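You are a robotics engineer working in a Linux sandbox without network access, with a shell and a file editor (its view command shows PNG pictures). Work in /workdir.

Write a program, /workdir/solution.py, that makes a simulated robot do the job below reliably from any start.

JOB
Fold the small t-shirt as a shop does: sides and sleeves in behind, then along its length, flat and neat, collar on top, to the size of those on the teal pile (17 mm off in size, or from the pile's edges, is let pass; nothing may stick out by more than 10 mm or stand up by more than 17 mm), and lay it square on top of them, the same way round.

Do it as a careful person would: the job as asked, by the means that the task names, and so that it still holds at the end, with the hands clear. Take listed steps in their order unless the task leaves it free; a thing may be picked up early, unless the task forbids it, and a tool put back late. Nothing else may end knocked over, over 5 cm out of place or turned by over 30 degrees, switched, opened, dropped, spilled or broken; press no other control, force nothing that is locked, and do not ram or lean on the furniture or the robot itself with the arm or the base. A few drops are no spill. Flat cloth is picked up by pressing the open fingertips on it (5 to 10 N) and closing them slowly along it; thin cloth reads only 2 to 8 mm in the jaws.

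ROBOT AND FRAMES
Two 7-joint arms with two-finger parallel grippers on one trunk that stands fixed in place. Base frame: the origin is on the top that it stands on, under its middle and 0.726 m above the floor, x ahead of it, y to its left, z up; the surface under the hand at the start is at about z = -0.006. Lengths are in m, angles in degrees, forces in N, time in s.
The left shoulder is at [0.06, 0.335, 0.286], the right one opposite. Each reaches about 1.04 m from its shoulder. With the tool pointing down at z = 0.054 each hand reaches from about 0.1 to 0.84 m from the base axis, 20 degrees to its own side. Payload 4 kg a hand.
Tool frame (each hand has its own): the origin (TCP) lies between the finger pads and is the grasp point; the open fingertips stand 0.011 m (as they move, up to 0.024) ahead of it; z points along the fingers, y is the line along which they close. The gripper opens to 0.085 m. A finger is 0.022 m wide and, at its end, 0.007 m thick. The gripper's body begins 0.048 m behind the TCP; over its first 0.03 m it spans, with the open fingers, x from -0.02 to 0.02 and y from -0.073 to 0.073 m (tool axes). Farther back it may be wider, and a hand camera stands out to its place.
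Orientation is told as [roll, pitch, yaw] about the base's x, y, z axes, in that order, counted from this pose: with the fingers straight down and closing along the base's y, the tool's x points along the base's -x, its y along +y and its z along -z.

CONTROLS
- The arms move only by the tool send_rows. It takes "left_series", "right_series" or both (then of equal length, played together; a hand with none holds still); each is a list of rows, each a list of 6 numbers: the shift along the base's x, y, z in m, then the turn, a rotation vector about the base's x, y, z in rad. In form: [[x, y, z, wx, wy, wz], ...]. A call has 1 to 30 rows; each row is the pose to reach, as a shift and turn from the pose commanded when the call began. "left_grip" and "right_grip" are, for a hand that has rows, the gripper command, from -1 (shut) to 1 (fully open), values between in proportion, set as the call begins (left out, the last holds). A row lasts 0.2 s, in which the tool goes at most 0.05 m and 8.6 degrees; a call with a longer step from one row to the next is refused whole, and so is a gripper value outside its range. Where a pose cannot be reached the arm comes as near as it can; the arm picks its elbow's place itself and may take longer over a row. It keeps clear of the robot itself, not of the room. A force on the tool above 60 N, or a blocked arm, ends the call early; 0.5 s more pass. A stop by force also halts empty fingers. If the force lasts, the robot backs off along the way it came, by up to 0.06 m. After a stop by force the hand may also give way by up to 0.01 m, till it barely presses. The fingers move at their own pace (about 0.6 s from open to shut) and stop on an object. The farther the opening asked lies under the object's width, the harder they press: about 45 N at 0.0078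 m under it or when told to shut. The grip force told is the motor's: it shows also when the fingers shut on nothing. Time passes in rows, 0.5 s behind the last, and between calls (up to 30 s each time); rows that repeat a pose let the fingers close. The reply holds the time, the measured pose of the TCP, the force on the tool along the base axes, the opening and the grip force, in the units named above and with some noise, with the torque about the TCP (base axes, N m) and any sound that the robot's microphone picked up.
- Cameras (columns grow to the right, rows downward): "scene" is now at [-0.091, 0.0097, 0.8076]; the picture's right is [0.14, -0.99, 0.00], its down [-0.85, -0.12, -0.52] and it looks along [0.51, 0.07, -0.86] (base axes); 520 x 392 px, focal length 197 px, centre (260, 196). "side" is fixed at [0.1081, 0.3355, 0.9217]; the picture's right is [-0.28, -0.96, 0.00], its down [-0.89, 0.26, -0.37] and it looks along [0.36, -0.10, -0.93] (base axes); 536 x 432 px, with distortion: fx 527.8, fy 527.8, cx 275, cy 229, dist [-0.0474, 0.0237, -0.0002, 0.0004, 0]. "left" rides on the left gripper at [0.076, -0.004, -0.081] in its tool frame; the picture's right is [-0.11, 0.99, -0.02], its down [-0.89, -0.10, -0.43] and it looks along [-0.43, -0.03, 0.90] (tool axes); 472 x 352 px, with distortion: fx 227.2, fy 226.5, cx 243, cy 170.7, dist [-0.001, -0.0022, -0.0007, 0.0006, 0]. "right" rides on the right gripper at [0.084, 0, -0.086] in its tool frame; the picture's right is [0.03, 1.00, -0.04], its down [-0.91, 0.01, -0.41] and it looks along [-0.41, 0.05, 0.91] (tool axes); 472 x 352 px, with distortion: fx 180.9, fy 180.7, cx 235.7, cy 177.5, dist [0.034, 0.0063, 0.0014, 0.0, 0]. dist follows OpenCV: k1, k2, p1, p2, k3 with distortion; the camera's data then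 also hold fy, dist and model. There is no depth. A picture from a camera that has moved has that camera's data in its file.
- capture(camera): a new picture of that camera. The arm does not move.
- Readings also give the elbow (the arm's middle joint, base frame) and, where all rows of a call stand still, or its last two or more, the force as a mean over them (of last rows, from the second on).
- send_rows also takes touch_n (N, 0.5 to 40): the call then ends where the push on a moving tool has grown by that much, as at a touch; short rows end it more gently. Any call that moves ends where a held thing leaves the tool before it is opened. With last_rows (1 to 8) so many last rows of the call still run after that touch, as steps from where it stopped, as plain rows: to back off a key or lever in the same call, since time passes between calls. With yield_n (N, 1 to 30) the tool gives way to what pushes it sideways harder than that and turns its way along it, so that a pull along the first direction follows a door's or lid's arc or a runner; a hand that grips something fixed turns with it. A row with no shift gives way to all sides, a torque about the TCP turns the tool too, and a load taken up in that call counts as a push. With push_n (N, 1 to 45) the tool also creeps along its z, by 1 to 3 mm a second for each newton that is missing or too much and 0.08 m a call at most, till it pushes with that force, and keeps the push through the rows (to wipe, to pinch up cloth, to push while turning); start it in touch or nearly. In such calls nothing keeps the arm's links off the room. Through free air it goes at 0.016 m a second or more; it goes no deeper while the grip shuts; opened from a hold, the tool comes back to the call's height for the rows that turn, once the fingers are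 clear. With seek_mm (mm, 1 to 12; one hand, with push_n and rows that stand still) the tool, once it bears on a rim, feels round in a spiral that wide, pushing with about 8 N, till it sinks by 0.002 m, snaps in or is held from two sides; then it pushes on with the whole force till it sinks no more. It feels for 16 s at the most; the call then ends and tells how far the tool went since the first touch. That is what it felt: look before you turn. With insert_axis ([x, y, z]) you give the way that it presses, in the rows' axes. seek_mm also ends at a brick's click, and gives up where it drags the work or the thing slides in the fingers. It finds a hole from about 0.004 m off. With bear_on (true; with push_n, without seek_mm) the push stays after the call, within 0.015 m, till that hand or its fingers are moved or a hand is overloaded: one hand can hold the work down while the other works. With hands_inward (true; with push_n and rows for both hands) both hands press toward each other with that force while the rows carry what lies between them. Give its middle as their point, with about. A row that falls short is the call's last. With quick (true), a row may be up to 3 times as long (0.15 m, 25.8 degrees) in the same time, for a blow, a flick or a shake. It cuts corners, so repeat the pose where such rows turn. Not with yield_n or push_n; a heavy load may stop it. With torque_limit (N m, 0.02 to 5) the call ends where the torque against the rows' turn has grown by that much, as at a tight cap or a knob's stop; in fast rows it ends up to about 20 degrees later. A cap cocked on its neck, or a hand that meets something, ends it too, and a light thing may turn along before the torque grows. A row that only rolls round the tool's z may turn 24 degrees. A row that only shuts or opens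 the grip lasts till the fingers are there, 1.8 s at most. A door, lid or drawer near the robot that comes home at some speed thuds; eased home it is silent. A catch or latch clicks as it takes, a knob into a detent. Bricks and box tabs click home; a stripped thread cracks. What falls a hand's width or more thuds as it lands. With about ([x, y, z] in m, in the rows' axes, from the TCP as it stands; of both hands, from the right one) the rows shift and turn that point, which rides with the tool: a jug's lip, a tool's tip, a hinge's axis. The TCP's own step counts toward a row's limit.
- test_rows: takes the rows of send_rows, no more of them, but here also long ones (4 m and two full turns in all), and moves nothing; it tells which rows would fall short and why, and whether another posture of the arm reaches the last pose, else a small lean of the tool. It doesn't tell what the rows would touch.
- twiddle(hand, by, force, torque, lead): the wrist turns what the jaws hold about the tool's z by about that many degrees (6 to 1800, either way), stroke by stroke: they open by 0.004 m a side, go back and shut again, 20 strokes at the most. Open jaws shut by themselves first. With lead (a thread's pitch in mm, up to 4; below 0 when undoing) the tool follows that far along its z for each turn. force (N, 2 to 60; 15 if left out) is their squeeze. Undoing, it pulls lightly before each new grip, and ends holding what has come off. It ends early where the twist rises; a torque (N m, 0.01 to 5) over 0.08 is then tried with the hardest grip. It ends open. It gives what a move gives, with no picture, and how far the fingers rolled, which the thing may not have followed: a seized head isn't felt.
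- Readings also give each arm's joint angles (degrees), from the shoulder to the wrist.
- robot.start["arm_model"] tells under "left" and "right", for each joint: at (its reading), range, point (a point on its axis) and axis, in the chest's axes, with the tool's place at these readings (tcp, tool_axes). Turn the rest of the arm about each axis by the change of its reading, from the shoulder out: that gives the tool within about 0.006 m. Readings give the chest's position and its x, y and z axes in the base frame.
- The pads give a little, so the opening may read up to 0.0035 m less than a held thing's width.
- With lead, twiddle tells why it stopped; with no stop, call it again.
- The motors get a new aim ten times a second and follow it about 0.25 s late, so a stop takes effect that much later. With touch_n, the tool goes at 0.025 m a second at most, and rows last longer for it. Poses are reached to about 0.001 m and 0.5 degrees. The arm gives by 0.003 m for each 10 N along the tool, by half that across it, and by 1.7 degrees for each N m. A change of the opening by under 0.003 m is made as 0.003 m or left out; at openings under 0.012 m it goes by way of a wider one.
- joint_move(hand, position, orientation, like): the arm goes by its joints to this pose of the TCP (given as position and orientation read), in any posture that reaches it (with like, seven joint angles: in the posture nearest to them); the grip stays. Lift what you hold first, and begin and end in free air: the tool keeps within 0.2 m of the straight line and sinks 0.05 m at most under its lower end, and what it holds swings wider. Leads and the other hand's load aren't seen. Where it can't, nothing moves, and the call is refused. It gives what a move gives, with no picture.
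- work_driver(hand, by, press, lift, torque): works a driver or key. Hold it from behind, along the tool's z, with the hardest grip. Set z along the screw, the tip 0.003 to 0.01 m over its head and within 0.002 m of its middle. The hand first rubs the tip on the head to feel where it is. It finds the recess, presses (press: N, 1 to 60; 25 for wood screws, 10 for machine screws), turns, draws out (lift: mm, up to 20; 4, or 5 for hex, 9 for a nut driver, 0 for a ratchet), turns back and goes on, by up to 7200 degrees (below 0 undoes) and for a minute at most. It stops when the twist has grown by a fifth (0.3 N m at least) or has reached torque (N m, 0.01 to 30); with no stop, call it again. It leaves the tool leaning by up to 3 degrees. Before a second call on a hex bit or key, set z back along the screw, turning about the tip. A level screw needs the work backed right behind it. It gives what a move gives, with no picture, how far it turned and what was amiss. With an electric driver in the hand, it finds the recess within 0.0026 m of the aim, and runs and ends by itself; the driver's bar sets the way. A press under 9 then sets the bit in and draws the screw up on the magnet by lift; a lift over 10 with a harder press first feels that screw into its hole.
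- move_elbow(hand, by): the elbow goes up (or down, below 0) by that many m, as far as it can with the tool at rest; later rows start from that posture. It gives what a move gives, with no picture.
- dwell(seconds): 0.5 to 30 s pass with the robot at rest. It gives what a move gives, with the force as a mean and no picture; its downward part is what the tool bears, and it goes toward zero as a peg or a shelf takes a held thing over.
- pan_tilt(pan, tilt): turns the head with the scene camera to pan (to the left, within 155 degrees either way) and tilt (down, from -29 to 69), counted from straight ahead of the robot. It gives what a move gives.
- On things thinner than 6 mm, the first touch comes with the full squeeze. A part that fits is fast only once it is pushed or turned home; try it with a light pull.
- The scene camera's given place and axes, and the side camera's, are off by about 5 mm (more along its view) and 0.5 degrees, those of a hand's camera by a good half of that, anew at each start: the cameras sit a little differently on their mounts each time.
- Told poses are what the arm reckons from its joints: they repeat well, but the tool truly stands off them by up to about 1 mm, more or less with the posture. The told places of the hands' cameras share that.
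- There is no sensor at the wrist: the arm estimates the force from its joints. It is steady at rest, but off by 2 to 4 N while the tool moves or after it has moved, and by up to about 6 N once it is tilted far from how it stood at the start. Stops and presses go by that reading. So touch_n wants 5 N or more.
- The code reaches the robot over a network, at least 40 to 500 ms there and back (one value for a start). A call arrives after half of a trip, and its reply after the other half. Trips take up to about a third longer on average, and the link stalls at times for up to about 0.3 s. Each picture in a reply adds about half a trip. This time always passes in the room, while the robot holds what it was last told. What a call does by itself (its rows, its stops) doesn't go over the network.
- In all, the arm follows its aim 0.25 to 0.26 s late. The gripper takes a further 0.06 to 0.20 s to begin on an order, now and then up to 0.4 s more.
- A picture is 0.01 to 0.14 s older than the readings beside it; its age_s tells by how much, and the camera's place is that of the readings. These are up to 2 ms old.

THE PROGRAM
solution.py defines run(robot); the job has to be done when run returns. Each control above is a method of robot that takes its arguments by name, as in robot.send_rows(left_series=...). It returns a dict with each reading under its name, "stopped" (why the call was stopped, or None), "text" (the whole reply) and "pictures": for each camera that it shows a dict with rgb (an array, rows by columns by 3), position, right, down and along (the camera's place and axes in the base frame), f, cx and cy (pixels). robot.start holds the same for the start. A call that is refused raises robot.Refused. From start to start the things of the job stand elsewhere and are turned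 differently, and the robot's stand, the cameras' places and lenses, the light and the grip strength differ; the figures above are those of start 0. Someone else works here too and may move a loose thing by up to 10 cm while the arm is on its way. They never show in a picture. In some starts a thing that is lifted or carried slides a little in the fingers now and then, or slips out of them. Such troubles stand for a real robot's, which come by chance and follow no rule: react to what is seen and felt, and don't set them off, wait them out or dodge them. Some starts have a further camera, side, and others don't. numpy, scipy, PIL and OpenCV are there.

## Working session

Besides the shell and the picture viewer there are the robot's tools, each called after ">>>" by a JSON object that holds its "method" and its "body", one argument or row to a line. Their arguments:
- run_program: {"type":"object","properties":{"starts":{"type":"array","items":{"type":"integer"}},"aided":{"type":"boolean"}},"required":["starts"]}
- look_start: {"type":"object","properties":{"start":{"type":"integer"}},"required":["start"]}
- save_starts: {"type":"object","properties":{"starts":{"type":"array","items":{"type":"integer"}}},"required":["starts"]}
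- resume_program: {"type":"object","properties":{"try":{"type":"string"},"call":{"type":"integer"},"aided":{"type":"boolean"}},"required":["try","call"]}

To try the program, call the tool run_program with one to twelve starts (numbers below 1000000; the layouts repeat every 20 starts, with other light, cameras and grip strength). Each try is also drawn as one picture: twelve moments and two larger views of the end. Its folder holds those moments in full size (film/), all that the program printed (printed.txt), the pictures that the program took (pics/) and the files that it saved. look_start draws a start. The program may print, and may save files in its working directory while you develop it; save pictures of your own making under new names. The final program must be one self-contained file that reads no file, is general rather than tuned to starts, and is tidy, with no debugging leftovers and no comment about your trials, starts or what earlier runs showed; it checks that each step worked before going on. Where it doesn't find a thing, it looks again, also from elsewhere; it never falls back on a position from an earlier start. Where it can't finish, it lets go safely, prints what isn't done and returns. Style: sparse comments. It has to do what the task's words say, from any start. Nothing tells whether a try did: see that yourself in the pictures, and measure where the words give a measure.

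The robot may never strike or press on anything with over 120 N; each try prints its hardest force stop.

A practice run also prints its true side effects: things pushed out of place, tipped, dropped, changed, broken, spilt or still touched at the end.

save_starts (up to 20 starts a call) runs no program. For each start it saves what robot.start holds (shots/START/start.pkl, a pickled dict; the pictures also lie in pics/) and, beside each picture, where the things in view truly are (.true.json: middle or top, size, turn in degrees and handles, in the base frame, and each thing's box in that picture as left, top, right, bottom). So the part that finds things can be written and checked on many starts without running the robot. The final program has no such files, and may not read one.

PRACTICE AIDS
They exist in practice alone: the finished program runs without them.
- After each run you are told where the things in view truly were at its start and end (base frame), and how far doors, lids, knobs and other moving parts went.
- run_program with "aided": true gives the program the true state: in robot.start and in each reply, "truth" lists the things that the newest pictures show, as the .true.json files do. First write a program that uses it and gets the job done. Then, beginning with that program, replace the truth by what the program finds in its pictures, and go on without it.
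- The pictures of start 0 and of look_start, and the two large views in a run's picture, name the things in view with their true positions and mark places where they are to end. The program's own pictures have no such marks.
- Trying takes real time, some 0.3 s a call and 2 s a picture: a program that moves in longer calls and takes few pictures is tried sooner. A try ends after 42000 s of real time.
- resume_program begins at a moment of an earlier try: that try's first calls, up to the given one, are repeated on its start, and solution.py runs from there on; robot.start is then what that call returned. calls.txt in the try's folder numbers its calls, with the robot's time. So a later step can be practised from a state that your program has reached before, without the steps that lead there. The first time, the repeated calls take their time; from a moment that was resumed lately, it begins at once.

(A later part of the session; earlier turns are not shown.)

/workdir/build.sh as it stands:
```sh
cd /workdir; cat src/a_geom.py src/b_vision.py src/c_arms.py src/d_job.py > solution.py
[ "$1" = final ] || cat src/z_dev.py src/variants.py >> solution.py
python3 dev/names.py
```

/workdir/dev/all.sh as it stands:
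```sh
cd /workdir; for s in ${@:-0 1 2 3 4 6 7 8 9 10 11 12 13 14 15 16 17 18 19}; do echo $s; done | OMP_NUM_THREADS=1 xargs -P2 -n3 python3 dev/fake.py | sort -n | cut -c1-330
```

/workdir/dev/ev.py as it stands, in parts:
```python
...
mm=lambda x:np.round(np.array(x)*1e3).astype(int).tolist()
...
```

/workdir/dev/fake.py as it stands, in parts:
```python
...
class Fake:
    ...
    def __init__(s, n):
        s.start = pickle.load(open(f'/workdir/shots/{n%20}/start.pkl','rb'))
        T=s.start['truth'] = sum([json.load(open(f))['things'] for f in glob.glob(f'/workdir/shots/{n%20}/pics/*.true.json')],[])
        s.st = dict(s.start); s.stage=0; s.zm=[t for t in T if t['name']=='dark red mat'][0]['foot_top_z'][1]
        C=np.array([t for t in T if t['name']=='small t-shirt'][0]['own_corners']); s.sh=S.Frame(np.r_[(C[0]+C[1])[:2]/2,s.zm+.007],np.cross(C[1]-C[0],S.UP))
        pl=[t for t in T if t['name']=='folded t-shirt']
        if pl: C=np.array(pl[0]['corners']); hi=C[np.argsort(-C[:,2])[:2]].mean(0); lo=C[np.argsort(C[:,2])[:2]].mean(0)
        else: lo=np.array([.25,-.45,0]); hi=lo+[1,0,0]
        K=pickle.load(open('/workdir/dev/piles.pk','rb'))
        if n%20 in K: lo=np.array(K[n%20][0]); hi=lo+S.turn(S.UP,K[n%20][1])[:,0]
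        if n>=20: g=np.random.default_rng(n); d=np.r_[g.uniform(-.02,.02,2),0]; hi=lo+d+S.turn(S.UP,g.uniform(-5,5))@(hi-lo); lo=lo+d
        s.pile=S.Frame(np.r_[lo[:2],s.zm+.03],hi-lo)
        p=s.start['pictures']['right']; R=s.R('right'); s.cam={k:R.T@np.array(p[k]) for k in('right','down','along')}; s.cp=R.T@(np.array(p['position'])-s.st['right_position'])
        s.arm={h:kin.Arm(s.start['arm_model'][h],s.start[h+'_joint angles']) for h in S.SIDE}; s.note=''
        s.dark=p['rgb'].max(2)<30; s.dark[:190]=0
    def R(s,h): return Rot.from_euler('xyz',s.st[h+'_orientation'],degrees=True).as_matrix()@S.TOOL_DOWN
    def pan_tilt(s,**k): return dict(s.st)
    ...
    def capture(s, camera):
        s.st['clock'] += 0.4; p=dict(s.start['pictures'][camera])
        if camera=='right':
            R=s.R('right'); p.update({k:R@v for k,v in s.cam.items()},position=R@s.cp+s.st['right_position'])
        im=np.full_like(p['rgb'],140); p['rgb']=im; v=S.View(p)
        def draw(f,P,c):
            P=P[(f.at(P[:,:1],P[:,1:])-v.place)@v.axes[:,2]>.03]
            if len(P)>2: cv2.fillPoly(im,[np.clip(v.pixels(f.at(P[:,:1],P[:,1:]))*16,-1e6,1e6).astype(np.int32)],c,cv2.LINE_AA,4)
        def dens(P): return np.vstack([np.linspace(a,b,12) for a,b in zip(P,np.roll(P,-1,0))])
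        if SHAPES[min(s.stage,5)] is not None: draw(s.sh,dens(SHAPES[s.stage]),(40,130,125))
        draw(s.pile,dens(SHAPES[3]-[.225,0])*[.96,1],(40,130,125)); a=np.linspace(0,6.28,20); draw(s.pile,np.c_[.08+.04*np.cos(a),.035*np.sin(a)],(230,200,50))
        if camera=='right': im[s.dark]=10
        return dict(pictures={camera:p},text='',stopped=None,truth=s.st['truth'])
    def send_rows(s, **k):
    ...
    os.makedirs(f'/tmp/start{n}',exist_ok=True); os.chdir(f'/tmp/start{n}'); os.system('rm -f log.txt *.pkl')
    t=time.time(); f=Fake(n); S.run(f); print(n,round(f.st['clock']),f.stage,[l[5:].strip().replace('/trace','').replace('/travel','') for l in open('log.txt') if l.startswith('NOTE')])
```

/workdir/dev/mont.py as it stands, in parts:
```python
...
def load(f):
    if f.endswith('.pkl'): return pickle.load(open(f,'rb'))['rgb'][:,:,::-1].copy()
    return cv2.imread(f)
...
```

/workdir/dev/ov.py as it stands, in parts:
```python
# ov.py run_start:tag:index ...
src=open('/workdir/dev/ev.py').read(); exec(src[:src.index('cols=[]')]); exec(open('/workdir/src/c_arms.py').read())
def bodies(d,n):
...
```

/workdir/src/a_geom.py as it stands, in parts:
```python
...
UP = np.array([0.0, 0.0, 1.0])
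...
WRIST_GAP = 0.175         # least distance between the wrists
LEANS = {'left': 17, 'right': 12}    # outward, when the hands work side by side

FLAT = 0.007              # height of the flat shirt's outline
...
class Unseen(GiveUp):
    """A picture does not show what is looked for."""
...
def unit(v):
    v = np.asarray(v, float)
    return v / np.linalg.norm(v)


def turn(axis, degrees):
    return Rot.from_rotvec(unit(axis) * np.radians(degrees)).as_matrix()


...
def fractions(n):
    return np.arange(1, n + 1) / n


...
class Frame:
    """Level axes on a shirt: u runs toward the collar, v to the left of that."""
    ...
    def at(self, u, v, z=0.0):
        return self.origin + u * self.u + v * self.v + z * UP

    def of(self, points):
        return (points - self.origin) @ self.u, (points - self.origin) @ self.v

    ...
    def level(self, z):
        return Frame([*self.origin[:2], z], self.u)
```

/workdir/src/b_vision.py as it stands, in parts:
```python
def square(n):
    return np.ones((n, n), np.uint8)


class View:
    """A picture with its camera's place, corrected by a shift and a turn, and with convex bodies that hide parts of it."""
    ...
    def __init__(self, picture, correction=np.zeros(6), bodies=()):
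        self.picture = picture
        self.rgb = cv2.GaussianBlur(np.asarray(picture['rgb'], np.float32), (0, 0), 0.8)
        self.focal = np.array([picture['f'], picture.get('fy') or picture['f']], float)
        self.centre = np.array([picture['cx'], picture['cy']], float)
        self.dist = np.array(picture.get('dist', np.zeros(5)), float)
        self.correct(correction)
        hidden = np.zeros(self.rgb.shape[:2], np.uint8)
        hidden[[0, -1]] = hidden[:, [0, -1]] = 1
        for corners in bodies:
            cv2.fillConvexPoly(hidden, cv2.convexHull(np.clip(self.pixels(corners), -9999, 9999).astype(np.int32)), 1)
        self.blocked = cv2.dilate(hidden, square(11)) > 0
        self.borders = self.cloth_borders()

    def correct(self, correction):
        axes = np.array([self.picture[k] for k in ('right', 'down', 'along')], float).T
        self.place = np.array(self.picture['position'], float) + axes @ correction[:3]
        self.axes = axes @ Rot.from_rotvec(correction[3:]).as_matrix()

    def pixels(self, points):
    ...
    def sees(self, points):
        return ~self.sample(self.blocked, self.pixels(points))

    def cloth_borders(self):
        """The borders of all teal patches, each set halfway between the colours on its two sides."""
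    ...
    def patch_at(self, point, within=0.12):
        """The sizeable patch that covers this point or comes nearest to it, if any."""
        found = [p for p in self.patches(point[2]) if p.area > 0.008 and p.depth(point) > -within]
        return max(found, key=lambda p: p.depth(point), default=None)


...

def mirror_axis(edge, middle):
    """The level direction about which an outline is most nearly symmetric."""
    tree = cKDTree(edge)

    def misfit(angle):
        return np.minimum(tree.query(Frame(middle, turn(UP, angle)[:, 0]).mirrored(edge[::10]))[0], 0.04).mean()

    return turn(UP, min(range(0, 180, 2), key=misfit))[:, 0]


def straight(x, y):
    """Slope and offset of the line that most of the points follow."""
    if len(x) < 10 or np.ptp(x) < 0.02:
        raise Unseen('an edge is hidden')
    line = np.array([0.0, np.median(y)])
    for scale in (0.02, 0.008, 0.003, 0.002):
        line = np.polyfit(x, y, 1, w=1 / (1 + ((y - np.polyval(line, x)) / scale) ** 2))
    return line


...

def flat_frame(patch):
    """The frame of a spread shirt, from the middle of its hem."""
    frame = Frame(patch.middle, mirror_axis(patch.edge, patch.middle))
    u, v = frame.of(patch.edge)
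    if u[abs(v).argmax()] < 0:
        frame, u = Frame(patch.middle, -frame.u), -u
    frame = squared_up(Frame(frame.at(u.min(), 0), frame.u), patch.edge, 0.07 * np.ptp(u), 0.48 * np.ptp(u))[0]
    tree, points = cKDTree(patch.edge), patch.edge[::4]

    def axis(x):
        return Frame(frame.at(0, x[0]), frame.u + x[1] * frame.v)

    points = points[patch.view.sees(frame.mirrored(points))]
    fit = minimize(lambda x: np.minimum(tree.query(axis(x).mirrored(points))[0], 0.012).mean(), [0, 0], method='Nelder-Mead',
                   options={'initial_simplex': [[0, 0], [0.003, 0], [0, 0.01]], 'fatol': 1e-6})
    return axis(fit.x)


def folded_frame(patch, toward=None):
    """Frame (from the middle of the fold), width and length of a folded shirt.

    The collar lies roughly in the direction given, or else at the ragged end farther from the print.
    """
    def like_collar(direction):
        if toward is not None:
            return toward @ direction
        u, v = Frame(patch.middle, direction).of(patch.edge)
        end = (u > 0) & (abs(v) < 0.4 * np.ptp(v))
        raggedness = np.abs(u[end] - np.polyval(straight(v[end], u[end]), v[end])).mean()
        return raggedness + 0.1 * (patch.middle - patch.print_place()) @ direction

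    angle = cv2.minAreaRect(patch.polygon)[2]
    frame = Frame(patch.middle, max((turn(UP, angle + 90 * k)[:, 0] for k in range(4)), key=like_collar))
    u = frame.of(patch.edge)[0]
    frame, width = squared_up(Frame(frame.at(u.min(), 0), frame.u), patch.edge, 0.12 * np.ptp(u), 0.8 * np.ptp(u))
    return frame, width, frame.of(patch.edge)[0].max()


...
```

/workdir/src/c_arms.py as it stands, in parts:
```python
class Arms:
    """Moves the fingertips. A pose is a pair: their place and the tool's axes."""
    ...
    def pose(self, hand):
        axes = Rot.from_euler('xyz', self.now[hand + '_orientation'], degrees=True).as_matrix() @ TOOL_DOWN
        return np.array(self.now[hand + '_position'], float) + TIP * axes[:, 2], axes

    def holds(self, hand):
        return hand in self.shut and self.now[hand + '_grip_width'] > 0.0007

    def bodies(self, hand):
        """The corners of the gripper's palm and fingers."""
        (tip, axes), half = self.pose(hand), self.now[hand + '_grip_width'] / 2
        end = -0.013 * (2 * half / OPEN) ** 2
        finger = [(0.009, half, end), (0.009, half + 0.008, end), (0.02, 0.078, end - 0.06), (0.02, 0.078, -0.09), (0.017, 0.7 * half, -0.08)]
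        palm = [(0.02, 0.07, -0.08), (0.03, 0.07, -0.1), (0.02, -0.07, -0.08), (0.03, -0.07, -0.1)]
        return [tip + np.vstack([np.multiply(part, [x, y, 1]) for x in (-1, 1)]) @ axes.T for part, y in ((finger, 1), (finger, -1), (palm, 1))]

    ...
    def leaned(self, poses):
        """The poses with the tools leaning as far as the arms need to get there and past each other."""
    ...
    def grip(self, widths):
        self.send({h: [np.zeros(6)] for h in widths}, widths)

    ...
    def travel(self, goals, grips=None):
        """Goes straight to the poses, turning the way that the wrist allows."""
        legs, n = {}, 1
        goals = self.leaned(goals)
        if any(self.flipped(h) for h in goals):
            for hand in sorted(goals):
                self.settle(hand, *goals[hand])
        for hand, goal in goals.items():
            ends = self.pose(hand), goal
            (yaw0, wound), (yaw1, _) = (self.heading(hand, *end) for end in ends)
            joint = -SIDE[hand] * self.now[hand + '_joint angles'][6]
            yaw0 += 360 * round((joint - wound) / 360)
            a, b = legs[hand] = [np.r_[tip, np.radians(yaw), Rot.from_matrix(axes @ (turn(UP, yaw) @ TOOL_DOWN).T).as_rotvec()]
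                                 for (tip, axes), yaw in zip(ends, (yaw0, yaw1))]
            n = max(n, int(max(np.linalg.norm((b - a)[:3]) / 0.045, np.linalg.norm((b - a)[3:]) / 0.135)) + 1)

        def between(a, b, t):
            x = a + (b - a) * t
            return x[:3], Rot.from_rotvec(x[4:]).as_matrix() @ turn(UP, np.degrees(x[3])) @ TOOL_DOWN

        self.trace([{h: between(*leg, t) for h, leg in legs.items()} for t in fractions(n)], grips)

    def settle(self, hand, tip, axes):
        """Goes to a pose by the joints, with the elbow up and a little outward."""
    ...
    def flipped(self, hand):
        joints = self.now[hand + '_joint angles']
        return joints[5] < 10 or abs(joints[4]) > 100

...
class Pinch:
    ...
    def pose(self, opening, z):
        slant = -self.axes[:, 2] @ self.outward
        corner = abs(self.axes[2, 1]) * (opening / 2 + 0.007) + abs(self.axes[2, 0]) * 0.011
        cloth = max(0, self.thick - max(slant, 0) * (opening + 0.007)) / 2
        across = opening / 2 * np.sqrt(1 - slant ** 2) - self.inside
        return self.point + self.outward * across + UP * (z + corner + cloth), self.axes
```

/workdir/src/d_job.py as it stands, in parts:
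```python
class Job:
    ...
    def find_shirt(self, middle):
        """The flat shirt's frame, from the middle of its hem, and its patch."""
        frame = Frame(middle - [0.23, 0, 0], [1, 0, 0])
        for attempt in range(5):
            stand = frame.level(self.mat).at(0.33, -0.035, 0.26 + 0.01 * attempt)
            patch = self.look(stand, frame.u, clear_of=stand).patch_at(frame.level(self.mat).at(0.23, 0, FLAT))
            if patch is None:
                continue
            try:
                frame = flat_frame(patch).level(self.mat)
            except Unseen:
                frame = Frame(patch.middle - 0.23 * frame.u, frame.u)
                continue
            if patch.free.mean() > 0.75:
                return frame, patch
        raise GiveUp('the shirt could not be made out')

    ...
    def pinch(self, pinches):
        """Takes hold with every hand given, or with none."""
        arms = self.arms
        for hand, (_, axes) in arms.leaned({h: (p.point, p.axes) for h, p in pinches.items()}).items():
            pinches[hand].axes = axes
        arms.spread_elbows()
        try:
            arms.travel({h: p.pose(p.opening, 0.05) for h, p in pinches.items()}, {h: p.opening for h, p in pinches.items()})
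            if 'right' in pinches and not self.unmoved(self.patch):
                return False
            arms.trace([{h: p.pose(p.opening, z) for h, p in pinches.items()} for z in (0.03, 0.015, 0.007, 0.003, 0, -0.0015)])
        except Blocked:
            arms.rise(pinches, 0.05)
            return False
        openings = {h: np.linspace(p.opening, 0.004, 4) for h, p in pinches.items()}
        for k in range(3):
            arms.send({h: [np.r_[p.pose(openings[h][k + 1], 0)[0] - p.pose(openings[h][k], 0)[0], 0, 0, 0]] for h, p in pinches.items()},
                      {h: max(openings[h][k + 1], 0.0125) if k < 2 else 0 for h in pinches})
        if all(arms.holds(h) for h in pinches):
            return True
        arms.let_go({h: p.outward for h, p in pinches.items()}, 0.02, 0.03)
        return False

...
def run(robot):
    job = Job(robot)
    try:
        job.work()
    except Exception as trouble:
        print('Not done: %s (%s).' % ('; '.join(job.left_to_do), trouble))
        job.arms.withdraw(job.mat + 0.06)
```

View /workdir/runs/020_start45/film.png

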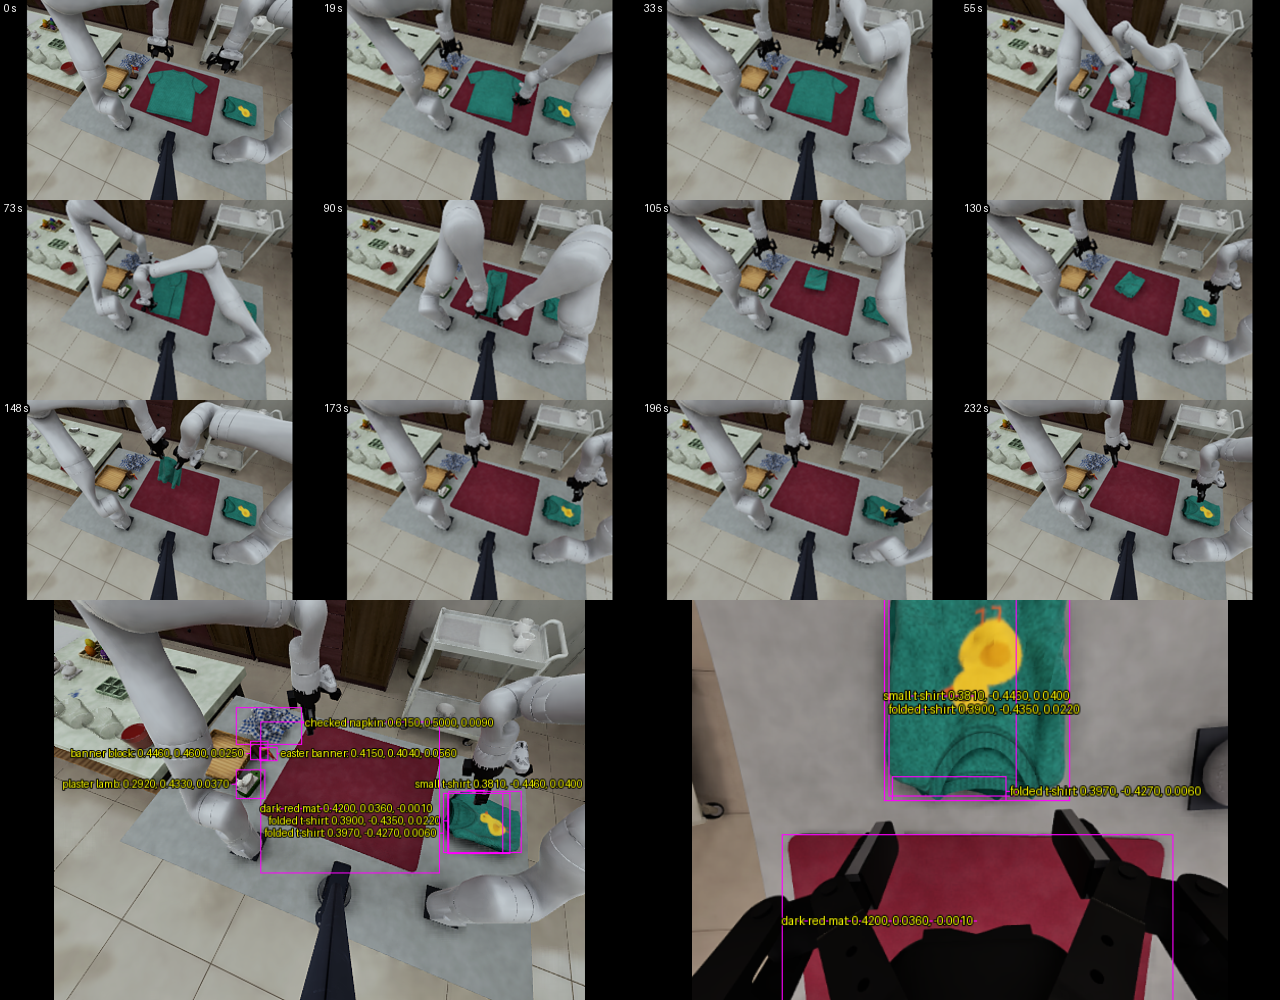

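```bash
cd /workdir && sed -n '/^\[28\]/,/^\[32\]/p' runs/020_start45/log.txt | cut -c1-220; python3 - <<'E'
import pickle,glob,json,numpy as np
s=pickle.load(open('runs/020_start45/c029.pkl','rb'))
for t in s[2]:
    if 'shirt' not in t['name']: print({k:v for k,v in t.items() if k not in('corners','own_corners','box')})
print()
for n in range(20):
    T=sum([json.load(open(f))['things'] for f in glob.glob(f'shots/{n}/pics/*.true.json')],[])
    if not T: continue
    C=np.array([t for t in T if t['name']=='small t-shirt'][0]['own_corners']); seen={}
    for t in T:
        c=np.array(t['centre'])
        if 'shirt' not in t['name'] and 'mat' not in t['name'] and c[2]>-.05 and c[0]<1 and abs(c[1])<.9: seen[t['name'][:9]]=(np.round((c-C[2])[:2]*1e3).astype(int).tolist(), t.get('foot_top_z',[0,t.get('top_z')])[1])
    print(n,seen)
E
```

```text
[28] t=61.2 fold_sides/survey/look/travel/trace l p=[0.4206, 0.4374, 0.2645] o=[0.2, -0.2, -130.1] F=[0.0, 0.1, -1.3] w=0.0848 g=0.1 q=[-50, 17, -43, 100, 12, 68, -46] 
[28] t=61.2 fold_sides/survey/look/travel/trace r p=[0.5185, 0.0971, 0.2853] o=[-0.1, 0.2, -176.2] F=[-0.8, -0.2, -1.4] w=0.0851 g=0.0 q=[39, 49, -14, 37, 10, 95, -43] 
[29] SNAP right fold_sides/survey/look [0.421, 0.099, 0.006] 0.025
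[30] t=67.2 fold_sides/turn_in/pinch/travel/trace l p=[0.5152, 0.3125, 0.0797] o=[11.9, 0.0, -176.3] F=[-0.3, 2.9, 1.5] w=0.0344 g=0.1 q=[-35, 47, -47, 102, 30, 45, -26] 
[30] t=67.2 fold_sides/turn_in/pinch/travel/trace r p=[0.2039, 0.2097, 0.0812] o=[-7.6, 9.8, 2.2] F=[-1.5, -3.5, 0.3] w=0.0375 g=0.1 q=[51, 64, -51, 64, 36, 79, 87] 
[31] SNAP right fold_sides/turn_in/pinch/unmoved [0.421, 0.099, 0.006] 0.025
[32] t=69.2 fold_sides/turn_in/pinch/trace l p=[0.516, 0.314, 0.0292] o=[11.9, 0.0, -176.2] F=[1.5, 2.3, 1.2] w=0.0344 g=0.0 q=[-33, 52, -43, 104, 34, 38, -29] 
{'name': 'easter banner', 'centre': [0.461, 0.403, 0.07], 'size': [0.06, 0.013, 0.137], 'yaw': -87.0, 'tilt': 4, 'foot_top_z': [0.0, 0.141]}
{'name': 'banner block', 'centre': [0.46, 0.431, 0.009], 'size': [0.06, 0.05, 0.024], 'yaw': -87.0, 'tilt': 0, 'foot_top_z': [-0.003, 0.021]}
{'name': 'plaster lamb', 'centre': [0.292, 0.433, 0.037], 'size': [0.12, 0.056, 0.08], 'yaw': 169.0, 'tilt': 0, 'foot_top_z': [-0.003, 0.077]}
{'name': 'dark red mat', 'centre': [0.42, 0.036, -0.001], 'size': [0.6, 0.52, 0.004], 'yaw': -94.0, 'tilt': 0, 'foot_top_z': [-0.003, 0.001]}
{'name': 'square basket', 'centre': [0.381, 0.603, 0.012], 'size': [0.22, 0.22, 0.03], 'yaw': -93.0, 'tilt': 0, 'foot_top_z': [-0.003, 0.027]}
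{'name': 'checked napkin', 'centre': [0.615, 0.5, 0.009], 'top_z': 0.042, 'lies_open': 0.48}

0 {'easter ba': ([-83, 101], 0.137), 'checked n': ([74, 238], 0.039), 'banner bl': ([-91, 127], 0.018), 'plaster l': ([-220, 115], 0.074), 'square ba': ([-190, 310], 0.024)}
1 {'easter ba': ([-56, 97], 0.139), 'banner bl': ([-58, 125], 0.019), 'plaster l': ([-232, 150], 0.075), 'checked n': ([97, 213], 0.04), 'square ba': ([-129, 328], 0.025)}
2 {'easter ba': ([-96, 82], 0.141), 'banner bl': ([-92, 109], 0.021), 'plaster l': ([-218, 84], 0.077), 'checked n': ([85, 190], 0.042), 'square ba': ([-170, 283], 0.027)}
3 {'easter ba': ([-82, 112], 0.135), 'banner bl': ([-80, 139], 0.016), 'plaster l': ([-245, 122], 0.072), 'checked n': ([65, 230], 0.037)}
4 {'easter ba': ([-80, 107], 0.135), 'banner bl': ([-79, 135], 0.016), 'plaster l': ([-207, 136], 0.072), 'checked n': ([110, 215], 0.037), 'square ba': ([-150, 316], 0.022)}
5 {'easter ba': ([-62, 82], 0.141), 'banner bl': ([-63, 110], 0.021), 'plaster l': ([-231, 112], 0.077), 'checked n': ([92, 179], 0.042), 'square ba': ([-142, 282], 0.027)}
6 {'easter ba': ([-63, 150], 0.136), 'banner bl': ([-62, 178], 0.017), 'plaster l': ([-230, 161], 0.073), 'checked n': ([90, 236], 0.038)}
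7 {'easter ba': ([-97, 78], 0.135), 'banner bl': ([-96, 106], 0.016), 'plaster l': ([-233, 78], 0.072)}
8 {'easter ba': ([-54, 119], 0.14), 'banner bl': ([-61, 146], 0.021), 'plaster l': ([-212, 147], 0.077), 'checked n': ([109, 219], 0.042)}
9 {'easter ba': ([-111, 102], 0.139), 'banner bl': ([-112, 129], 0.02), 'plaster l': ([-259, 104], 0.076)}
10 {'easter ba': ([-96, 115], 0.14), 'banner bl': ([-100, 142], 0.021), 'plaster l': ([-214, 133], 0.077), 'checked n': ([75, 251], 0.042)}
11 {'easter ba': ([-62, 129], 0.137), 'banner bl': ([-80, 150], 0.018), 'plaster l': ([-222, 161], 0.074), 'checked n': ([97, 227], 0.039), 'square ba': ([-163, 354], 0.024)}
12 {'easter ba': ([-64, 112], 0.139), 'banner bl': ([-70, 139], 0.019), 'plaster l': ([-234, 146], 0.075), 'checked n': ([97, 207], 0.04), 'square ba': ([-152, 324], 0.025)}
13 {'easter ba': ([-103, 123], 0.143), 'banner bl': ([-100, 151], 0.024), 'plaster l': ([-218, 157], 0.08), 'checked n': ([94, 215], 0.045), 'square ba': ([-137, 322], 0.03)}
14 {'easter ba': ([-120, 138], 0.138), 'checked n': ([72, 250], 0.039), 'banner bl': ([-113, 164], 0.018), 'plaster l': ([-239, 129], 0.074), 'square ba': ([-203, 335], 0.024)}
15 {'easter ba': ([-93, 91], 0.142), 'banner bl': ([-83, 116], 0.023), 'plaster l': ([-238, 103], 0.079)}
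16 {'easter ba': ([-113, 135], 0.135), 'banner bl': ([-114, 162], 0.016), 'plaster l': ([-235, 152], 0.072), 'checked n': ([59, 252], 0.037)}
17 {'easter ba': ([-100, 127], 0.141), 'banner bl': ([-97, 155], 0.022), 'plaster l': ([-217, 168], 0.078)}
18 {'easter ba': ([-64, 136], 0.142), 'banner bl': ([-62, 163], 0.023), 'plaster l': ([-214, 180], 0.079)}
19 {'easter ba': ([-115, 142], 0.143), 'banner bl': ([-119, 169], 0.023), 'plaster l': ([-227, 168], 0.079), 'checked n': ([97, 238], 0.044), 'square ba': ([-133, 348], 0.029)}
```

```bash
cd /workdir && cat dev/ov.py; python3 - <<'E'
src=open('/workdir/dev/ev.py').read(); exec(src[:src.index('cols=[]')])
ims=[]
for f in ('020_start59/c016','020_start59/c028','020_start45/c029'):
    s=pickle.load(open('runs/%s.pkl'%f,'rb')); v=View(s[0],s[1]); im=s[0]['rgb'].copy()
    for b in v.borders: b=np.round(b).astype(int); im[np.clip(b[:,1],0,351),np.clip(b[:,0],0,471)]=(255,255,0)
    ims.append(im); print(s[0]['f'])
cv2.imwrite('a.png',np.hstack(ims)[:,:,::-1])
E
```

```text
# ov.py run_start:tag:index ...
src=open('/workdir/dev/ev.py').read(); exec(src[:src.index('cols=[]')]); exec(open('/workdir/src/c_arms.py').read())
def bodies(d,n):
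    A=Arms.__new__(Arms); A.now={}
    for l in open(d+'/log.txt'):
        m=re.match(r'\[(\d+)\] t=\S+ \S+ r p=(\[.*?\]) o=(\[.*?\]) .* w=(\S+)',l)
        if m and int(m.group(1))<n: A.now=dict(right_position=eval(m.group(2)),right_orientation=eval(m.group(3)),right_grip_width=float(m.group(4)))
    return A.bodies('right')
if __name__=='__main__':
  ims=[]
  for a in sys.argv[1:]:
    r,tag,i=a.split(':'); d=f'/workdir/runs/{r}'; S=[pickle.load(open(f,'rb'))+(int(f[-7:-4]),) for f in sorted(glob.glob(d+'/c[0-9]*.pkl'))]
    s=[s for s in S if tag in s[3]][int(i)]; v=View(s[0],s[1],bodies(d,s[4])); im=s[0]['rgb'].copy(); im[cv2.morphologyEx(v.blocked.astype(np.uint8),cv2.MORPH_GRADIENT,square(2))>0]=(255,255,0)
    for b in v.borders: b=b.round().astype(int).clip(0,np.array(im.shape[1::-1])-1); im[b[:,1],b[:,0]]=255
    ims.append(cv2.resize(im,(354,264),interpolation=cv2.INTER_AREA))
  while len(ims)%3: ims.append(0*ims[0])
  cv2.imwrite('/workdir/b.png',np.vstack([np.hstack(ims[i:i+3]) for i in range(0,len(ims),3)])[:,:,::-1])
194.5
194.5
199.2
```

View /workdir/a.png

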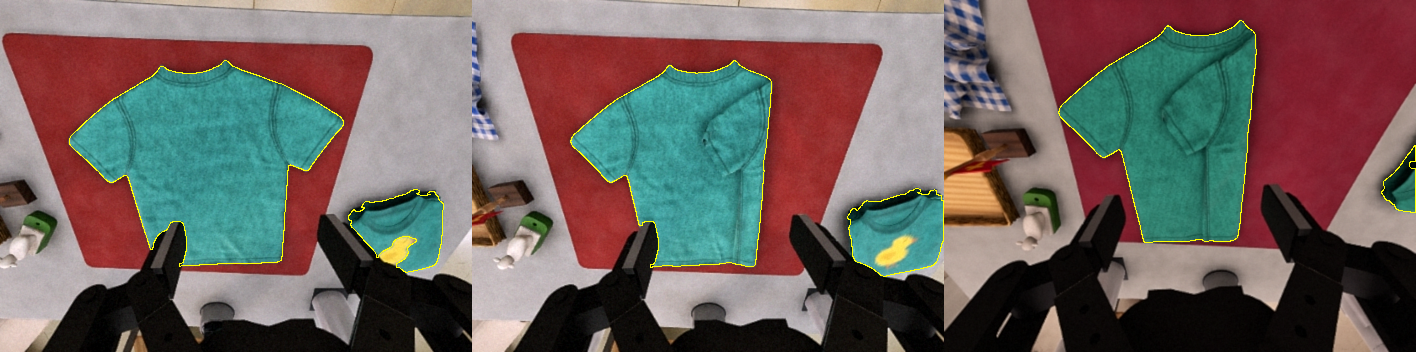

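```bash
cd /workdir && python3 -c "
import pickle,numpy as np
print(pickle.load(open('runs/020_start59/job.pk','rb')))
import glob
from scipy.spatial.transform import Rotation as Rot
seen=set()
for f in sorted(glob.glob('runs/0[12]*/start.pk')+glob.glob('shots/*/start.pkl')):
    n=int(f.split('/')[1].split('start')[-1])
    if n in seen: continue
    seen.add(n); s=pickle.load(open(f,'rb')); p=s['pictures'].get('right')
    if p is None: continue
    R=Rot.from_euler('xyz',s['right_orientation'],degrees=True).as_matrix()@np.diag([-1,1,-1.])
    print(n,np.round(R.T@(np.array(p['position'])-s['right_position'])*1e3),np.round(R.T@p['along'],2),np.round(R.T@p['right'],2)[0],round(p['f']),end=' | ' if len(seen)%2 else '\n')
"; python3 dev/ov.py 020_start59:find_shirt:0 020_start59:explore/look:0 020_start59:explore/look:1 020_start59:find_pile:0 020_start59:find_pile:1 020_start59:survey:1
```

```text
{'correction': array([-0.00485041,  0.00325118, -0.00632358, -0.00036002, -0.00272812,
       -0.00356641]), 'mat': np.float64(0.0031001827700714267), 'shirt': ('F', array([ 0.22325607, -0.04434767,  0.00310018]), array([0.99928428, 0.03782763, 0.        ])), 'collar': np.float64(0.45099170377638065), 'pile': ('F', array([ 0.20379919, -0.4568843 ,  0.033     ]), array([0.94003089, 0.34108932, 0.        ])), 'width': np.float64(0.17917676677283978), 'length': np.float64(0.21847397960109008)}
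1 [ 82.  -3. -86.] [-0.37  0.05  0.93] 0.02 172 | 15 [ 82.  -2. -82.] [-0.4  -0.01  0.92] -0.06 178
16 [ 76.   2. -84.] [-0.49 -0.02  0.87] -0.1 221 | 17 [ 81.   2. -86.] [-0.43  0.02  0.9 ] 0.06 176
26 [ 84.  -5. -82.] [-0.47  0.02  0.88] 0.09 183 | 3 [ 82.   1. -80.] [-0.48 -0.03  0.88] 0.03 228
37 [ 76.  -2. -83.] [-0.39 -0.06  0.92] -0.1 227 | 4 [ 77.   7. -81.] [-0.47 -0.02  0.88] 0.04 188
6 [ 83.  -4. -82.] [-0.43  0.03  0.9 ] 0.03 211 | 9 [ 78.  -3. -80.] [-0.41  0.    0.91] 0.08 224
7 [ 83.   6. -81.] [-0.36 -0.05  0.93] 0.07 192 | 13 [ 81.   6. -80.] [-0.49  0.01  0.87] 0.06 216
18 [ 79.   1. -84.] [-0.38  0.03  0.93] 0.06 207 | 10 [ 80.   1. -81.] [-0.44  0.04  0.9 ] -0.03 214
0 [ 84.   2. -86.] [-0.41  0.05  0.91] 0.03 181 | 11 [ 81.   3. -84.] [-0.4   0.07  0.92] 0.03 205
14 [ 75.  -3. -80.] [-0.5   0.06  0.87] 0.1 184 | 2 [ 80.  -2. -83.] [-0.4   0.07  0.91] -0.07 203
19 [ 76.  -3. -80.] [-0.39  0.01  0.92] -0.02 228 | 23 [ 77.   5. -85.] [-0.49 -0.03  0.87] 0.06 207
35 [ 78.  -4. -86.] [-0.41  0.03  0.91] 0.02 230 | 5 [ 80.   1. -85.] [-0.46  0.06  0.89] 0.05 209
21 [ 75.   2. -81.] [-0.44  0.    0.9 ] -0.03 204 | 25 [ 83.   5. -86.] [-0.4  -0.06  0.91] -0.02 209
27 [ 82.   4. -83.] [-0.44  0.06  0.9 ] -0.02 197 | 28 [ 79.   6. -82.] [-0.46  0.01  0.89] 0.01 211
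32 [ 83.  -1. -83.] [-0.48  0.02  0.88] -0.06 206 | 39 [ 82.  -4. -80.] [-0.36 -0.03  0.93] -0.05 198
84 [ 75.  -1. -83.] [-0.35  0.05  0.94] 0.1 207 | 22 [ 81.  -2. -82.] [-0.44 -0.05  0.89] -0.08 225
33 [ 81.  -5. -85.] [-0.47 -0.05  0.88] -0.06 200 | 36 [ 82.  -4. -82.] [-0.49 -0.07  0.87] -0.12 196
38 [ 79.   4. -86.] [-0.36 -0.    0.93] 0.01 178 | 41 [ 84.   6. -83.] [-0.45  0.07  0.89] 0.01 210
45 [ 78.   1. -82.] [-0.5  -0.05  0.86] -0.08 199 | 48 [ 76.  -4. -82.] [-0.37 -0.01  0.93] 0.01 196
59 [ 80.  -2. -83.] [-0.42 -0.05  0.91] -0.08 194 | 12 [ 78.   6. -81.] [-0.4  -0.04  0.92] 0.01 214
8 [ 76.   4. -86.] [-0.46  0.    0.89] 0.02 196 | 
```

View /workdir/b.png

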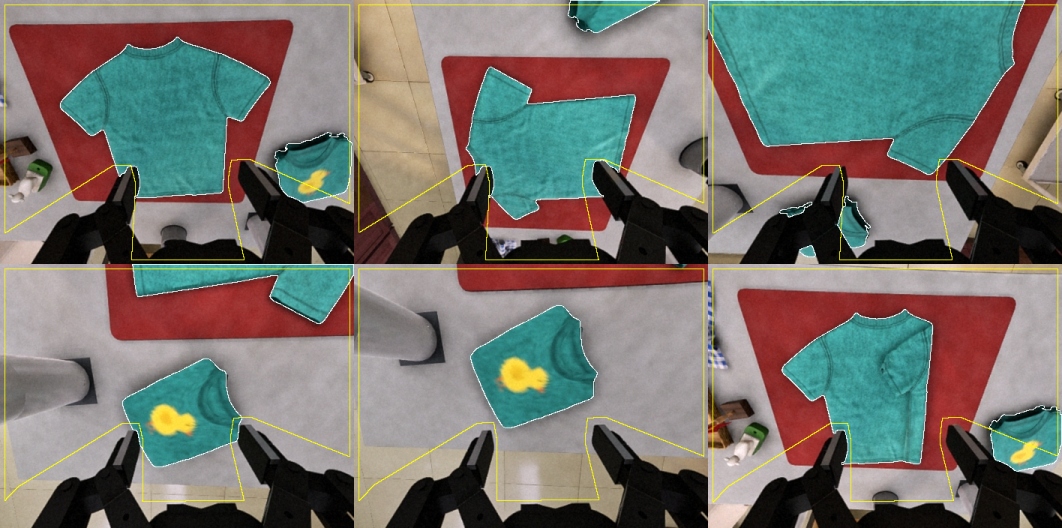

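```bash
cd /workdir && python3 - <<'E'
p='src/b_vision.py'; s=open(p).read()
s=s.replace("self.blocked = cv2.dilate(hidden, square(11)) > 0","self.blocked = cv2.dilate(hidden, square(13 if correction.any() else 23)) > 0")
s=s.replace("""        hidden[[0, -1]] = hidden[:, [0, -1]] = 1
""","").replace("""        self.borders = self.cloth_borders()
""","""        rim = np.r_[-6:6]
        self.blocked[rim] = self.blocked[:, rim] = True
        self.borders = self.cloth_borders()
""")
old=s[s.index("def mirror_axis"):s.index("def straight")]; s=s.replace(old,'')
old=s[s.index("def flat_frame"):s.index("def folded_frame")]
new='''def flat_frame(patch):
    """The frame of a spread shirt: along its mirror axis, from the hem."""
    tree, points = cKDTree(patch.edge), patch.edge[::4]

    def axis(x):
        axes = turn(UP, x[1])
        return Frame(patch.middle + x[0] * axes[:, 1], axes[:, 0])

    def misfit(x, step=1, hidden=0.002):
        mirrored = axis(x).mirrored(points[::step])
        gaps = np.minimum(tree.query(mirrored, distance_upper_bound=0.02)[0], 0.02)
        return np.where(patch.view.sees(mirrored), gaps, hidden).mean()

    x = min((np.array([offset, angle]) for offset in np.arange(-0.04, 0.041, 0.01) for angle in range(0, 180, 3)),
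            key=lambda x: misfit(x, 5, 0.012))
    fit = minimize(misfit, x, method='Nelder-Mead', options={'initial_simplex': x + [[0, 0], [0.004, 0], [0, 1]], 'xatol': 0.01, 'fatol': 1e-6})
    if fit.fun > 0.006:
        raise Unseen('the shirt does not show spread out')
    frame = axis(fit.x)
    u, v = frame.of(patch.edge)
    if u[abs(v).argmax()] < 0:
        frame, u = Frame(frame.origin, -frame.u), -u
    hem = (u < 0.7 * u.min()) & (abs(v) < 0.25 * np.ptp(v))
    return Frame(frame.at(straight(v[hem], u[hem])[1], 0), frame.u)


'''
s=s.replace(old,new)
open(p,'w').write(s)

p='src/a_geom.py'; s=open(p).read()
s=s.replace("LEANS = {","CLEAR = 0.165             # the fingertips travel at least this high\nLEANS = {")
open(p,'w').write(s)

p='src/c_arms.py'; s=open(p).read()
s=s.replace('"""Goes straight to the poses, turning the way that the wrist allows."""','"""Goes up, across and down to the poses, turning the way that the wrist allows."""')
s=s.replace("""        legs, n = {}, 1
        goals = self.leaned(goals)
        if any(self.flipped(h) for h in goals):
            for hand in sorted(goals):
                self.settle(hand, *goals[hand])
        for hand, goal in goals.items():
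            ends = self.pose(hand), goal
""","""        def aloft(tip, axes):
            return np.r_[tip[:2], max(tip[2], CLEAR)], axes

        legs, n = {}, 1
        above = self.leaned({h: aloft(*goal) for h, goal in goals.items()})
        if any(self.flipped(h) for h in goals):
            for hand in sorted(goals):
                self.settle(hand, *above[hand])
        for hand in goals:
            ends = aloft(*self.pose(hand)), above[hand]
""").replace("""for h, leg in legs.items()} for t in fractions(n)], grips)""","""for h, leg in legs.items()} for t in np.linspace(0, 1, n + 1)] + [goals], grips)""")
open(p,'w').write(s)

p='src/d_job.py'; s=open(p).read()
s=s.replace("""        if all(arms.holds(h) for h in pinches):
""","""        if arms.now['stopped']:
            arms.grip({h: 0 for h in pinches})
        if all(arms.holds(h) for h in pinches):
""")
s=s.replace("stand = frame.level(self.mat).at(0.33, -0.035, 0.26 + 0.01 * attempt)","stand = frame.level(self.mat).at(0.33 - 0.015 * attempt, -0.035 * (-1) ** attempt, 0.26 + 0.015 * attempt)")
open(p,'w').write(s)
E
sh build.sh; cat > dev/ff.py <<'E'
src=open('/workdir/dev/ov.py').read(); exec(src[:src.index("if __name__")])
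import time
for d in sorted(glob.glob('/workdir/runs/01[3-9]_*')+glob.glob('/workdir/runs/02*')):
    fs=sorted(glob.glob(d+'/c[0-9]*.pkl'))
    if not fs: continue
    s=pickle.load(open(fs[0],'rb')); J=pickle.load(open(d+'/job.pk','rb'))
    if 'find_shirt' not in s[3] or 'shirt' not in J or not s[2]: continue
    C=np.array([t for t in s[2] if t['name']=='small t-shirt'][0]['own_corners']); sh=Frame(np.r_[(C[0]+C[1])[:2]/2,J['mat']],np.cross(C[1]-C[0]+C[2]-C[3],UP))
    v=View(s[0],np.zeros(6),bodies(d,int(fs[0][-7:-4]))); v.correct(J['correction']); t=time.time()
    try: f=flat_frame(v.patch_at(sh.at(.23,0,FLAT))); print(d[14:17]+d[23:],mm(sh.of(f.origin)),mm(sh.of(f.at(.4,0))[1]),end='; ')
    except Unseen as e: print(d[14:],e)
print(time.time()-t)
E
python3 dev/ff.py
```

```text
undefined set() unused {'sys', '__getattr__'}
01313 [-1, -4] -1; 01316 [-1, -1] 1; 01317 [-3, -2] 1; 01318 [-4, 1] 3; 0133 [-3, 0] 0; 0136 [-4, -4] 1; 0137 [-1, -2] 0; 0139 [-3, -2] 1; 01410 [-1, -1] 2; 01413 [0, -4] -1; 01418 [-4, 0] 3; 0143 [-4, -1] 0; 0144 [-5, -3] 0; 0149 [-3, -2] 1; 0150 [-1, -3] 1; 01511 [-3, -2] 1; 01514 [0, -2] -1; 01515 [-2, -2] 1; 01516 [-1, -1] 1; 0152 [-2, -4] 0; 0161 [-5, -1] 1; 01617 [-4, -2] 1; 01619 [-2, -4] 1; 01623 [-1, -1] 0; 01635 [-1, -2] 0; 0165 [-2, -3] -1; 0166 [-2, -2] 0; 01921 [0, -4] -1; 01925 [-1, -1] 1; 01927 [-2, -1] 1; 01928 [0, -3] 0; 01932 [-3, -2] -1; 01939 [-3, -3] 1; 01984 [-4, -1] 1; 02022 [-3, -2] -1; 02033 [-2, -2] 0; 02036 [-4, -3] 0; 02041 [0, -1] 1; 02045 [-2, -1] 1; 02048 [-5, -3] 0; 02059 [-3, -2] 0; 0.09725379943847656
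```

```bash
cd /workdir && python3 - <<'E'
p='/workdir/dev/fake.py'; s=open(p).read()
s=s.replace("        s.dark=p['rgb'].max(2)<30; s.dark[:190]=0\n","""        s.err=np.zeros(6)
        if n>=100:
            s.cp=g.uniform([.075,-.007,-.086],[.085,.007,-.08]); al=S.unit([g.uniform(-.57,-.37),g.uniform(-.08,.08),1]); dn=S.unit(np.cross(al,[g.uniform(-.13,.13),1,0]))
            s.cam=dict(right=np.cross(dn,al),down=dn,along=al); p['f']=p['fy']=g.uniform(170,232); s.err=g.normal(0,1,6)*[.003,.003,.004,.005,.005,.005]
            p.update({k:R@v for k,v in s.cam.items()},position=R@s.cp+s.st['right_position'])
""")
s=s.replace("v=S.View(p)\n","v=S.View(p,s.err)\n")
s=s.replace("        if camera=='right': im[s.dark]=10\n","""        if camera=='right':
            A=S.Arms.__new__(S.Arms); A.now=s.st
            for c in A.bodies('right'): cv2.fillConvexPoly(im,cv2.convexHull(np.clip(v.pixels(c),-9999,9999).astype(np.int32)),(10,10,10))
""")
s=s.replace("pickle.load(open(f'/workdir/shots/{n%20}/start.pkl','rb'))","pickle.load(open(f'/workdir/shots/{n%20}/start.pkl','rb'))")
s=s.replace("S.run(f); print(n,round(f.st['clock']),f.stage,","S.run(f); J=pickle.load(open('job.pk','rb')); E=lambda k,t:np.round((J[k][1]-t.origin)[:2]*1e3).astype(int).tolist() if k in J else None; L=open('log.txt').read(); print(n,round(f.st['clock']),f.stage,E('shirt',f.sh),E('pile',f.pile),L.count('SNAP'),")
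open(p,'w').write(s)
E
time sh dev/all.sh $(seq 100 139)
```

```text
FAILED ['fold the sides in'] GiveUp('a side would not stay folded in')
FAILED ['fold the sides in'] GiveUp('a side would not stay folded in')
FAILED ['fold the sides in'] GiveUp('a side would not stay folded in')
FAILED ['fold the sides in'] GiveUp('a side would not stay folded in')
FAILED ['fold the sides in'] GiveUp('a side would not stay folded in')
FAILED ['fold the sides in'] GiveUp('a side would not stay folded in')
FAILED ['fold the sides in'] GiveUp('a side would not stay folded in')
FAILED ['fold the sides in'] GiveUp('a side would not stay folded in')
FAILED ['fold the sides in'] GiveUp('a side would not stay folded in')
100 225 5 [-3, -1] [-8, -1] 23 []
101 231 5 [-1, 1] [-8, 0] 22 ["82 tidy ['GAP 19']", "83 tidy/inspect/look_down/look ['JUMP 37']"]
102 59 0 [-1, 0] [-8, 2] 15 []
103 222 5 [-1, -1] [-6, -4] 22 []
104 224 5 [-1, 0] [-7, 1] 22 ["19 fold_sides/turn_in/pinch ['GAP 6']", "20 fold_sides/turn_in/pinch ['GAP 11']"]
105 235 5 [-1, 0] [-1, -8] 22 ["78 stack/carry_over/carry ['GAP -24']", "80 stack/carry_over/carry ['GAP -24']", "82 stack/carry_over/let_go/stroke ['GAP 5']", "83 tidy ['GAP -9']"]
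106 61 0 [-1, 0] [-7, 0] 15 []
107 227 5 [0, -1] [-6, -4] 22 ["19 fold_sides/turn_in/pinch ['GAP 15']", "20 fold_sides/turn_in/pinch ['GAP 16']"]
108 224 5 [-1, 0] [-7, 2] 22 []
109 223 5 [-1, 0] [-7, 3] 22 ["19 fold_sides/turn_in/pinch ['GAP -3']", "20 fold_sides/turn_in/pinch ['GAP -0']", "22 fold_sides/turn_in/pinch ['GAP 18']"]
110 222 5 [-2, -1] [-6, 3] 22 ["19 fold_sides/turn_in/pinch ['GAP -3']", "20 fold_sides/turn_in/pinch ['GAP -5']", "22 fold_sides/turn_in/pinch ['GAP 9']", "23 fold_sides/turn_in/pinch ['GAP 19']", "26 fold_sides/turn_in/carry ['GAP 11']", "28 fold_sides/turn_in/let_go/stroke ['GAP 6']", "29 fold_sides/survey/look ['GAP -12']"]
111 59 0 [-1, -1] [-8, -1] 15 []
112 220 5 [-1, 0] [-7, 1] 22 ["40 fold_sides/survey/look ['GAP 16']"]
113 233 5 [-1, 1] [-7, 2] 22 ["83 tidy ['GAP 19']", "84 tidy/inspect/look_down/look ['JUMP 42']"]
114 224 5 [-2, 0] [-8, -1] 24 []
115 92 1 [-1, -1] [-3, -8] 16 []
116 222 5 [-2, 0] [-4, 7] 22 ["18 fold_sides/turn_in/pinch ['GAP 5']", "19 fold_sides/turn_in/pinch ['GAP 8']"]
117 228 5 [-1, 0] [-3, 6] 22 ["41 fold_sides/survey/look ['GAP 20']"]
118 228 5 [-1, 0] [-7, 0] 22 ["82 tidy/inspect/look_down/look ['JUMP 52']"]
119 229 5 [-1, 0] [-7, -3] 22 ["20 fold_sides/turn_in/pinch ['GAP 13']"]
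120 223 5 [-1, -1] [-7, -3] 22 []
121 231 5 [-1, 1] [-7, 1] 22 ["82 tidy ['GAP 15']", "83 tidy/inspect/look_down/look ['JUMP 33']"]
122 227 5 [-1, -1] [-6, 4] 25 ["38 fold_sides/turn_in/pinch ['GAP 9']", "40 fold_sides/turn_in/pinch ['GAP 6']", "41 fold_sides/turn_in/pinch ['GAP 9']", "42 fold_sides/turn_in/pinch ['GAP 12']", "43 fold_sides/turn_in/pinch ['GAP 16']", "44 fold_sides/turn_in/carry ['GAP 17']"]
123 222 5 [0, 0] [-7, -4] 22 []
124 224 5 [-1, 0] [-7, 0] 22 ["19 fold_sides/turn_in/pinch ['GAP 9']", "20 fold_sides/turn_in/pinch ['GAP 14']"]
125 91 1 [-2, 0] [0, -9] 16 []
126 230 5 [-1, 0] [-7, 1] 22 ["20 fold_sides/turn_in/pinch ['GAP 18']", "84 tidy/inspect/look_down/look ['JUMP 31']"]
127 227 5 [-2, -1] [-7, -3] 22 ["19 fold_sides/turn_in/pinch ['GAP 12']", "20 fold_sides/turn_in/pinch ['GAP 13']"]
128 223 5 [-2, -1] [-8, 2] 22 []
129 66 0 [-2, -1] [-7, 3] 17 []
130 223 5 [-1, 0] [-7, 3] 22 ["19 fold_sides/turn_in/pinch ['GAP -1']", "20 fold_sides/turn_in/pinch ['GAP -2']", "22 fold_sides/turn_in/pinch ['GAP 11']", "26 fold_sides/turn_in/carry ['GAP 14']", "28 fold_sides/turn_in/let_go/stroke ['GAP 7']", "29 fold_sides/survey/look ['GAP -11']"]
131 217 5 [-1, 0] [-7, 0] 22 ["41 fold_sides/survey/look ['GAP 14']"]
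132 222 5 [-2, 0] [-7, 2] 22 ["41 fold_sides/survey/look ['GAP 16']"]
133 224 5 [-1, 0] [-7, 1] 22 ["84 tidy/inspect/look_down/look ['JUMP 34']"]
134 224 5 [-2, -1] [-7, -2] 24 []
135 93 1 [-1, -1] [-3, -7] 16 []
136 223 5 [-1, -1] [-3, 6] 22 ["18 fold_sides/turn_in/pinch ['GAP 3']", "19 fold_sides/turn_in/pinch ['GAP 7']"]
137 228 5 [-1, 2] [-3, 7] 22 ["41 fold_sides/survey/look ['GAP 19']"]
138 61 0 [-2, 0] [-8, 0] 15 []
139 61 0 [-1, 0] [-8, -2] 15 []
real	2m17.663s
user	3m58.882s
sys	0m19.791s
```

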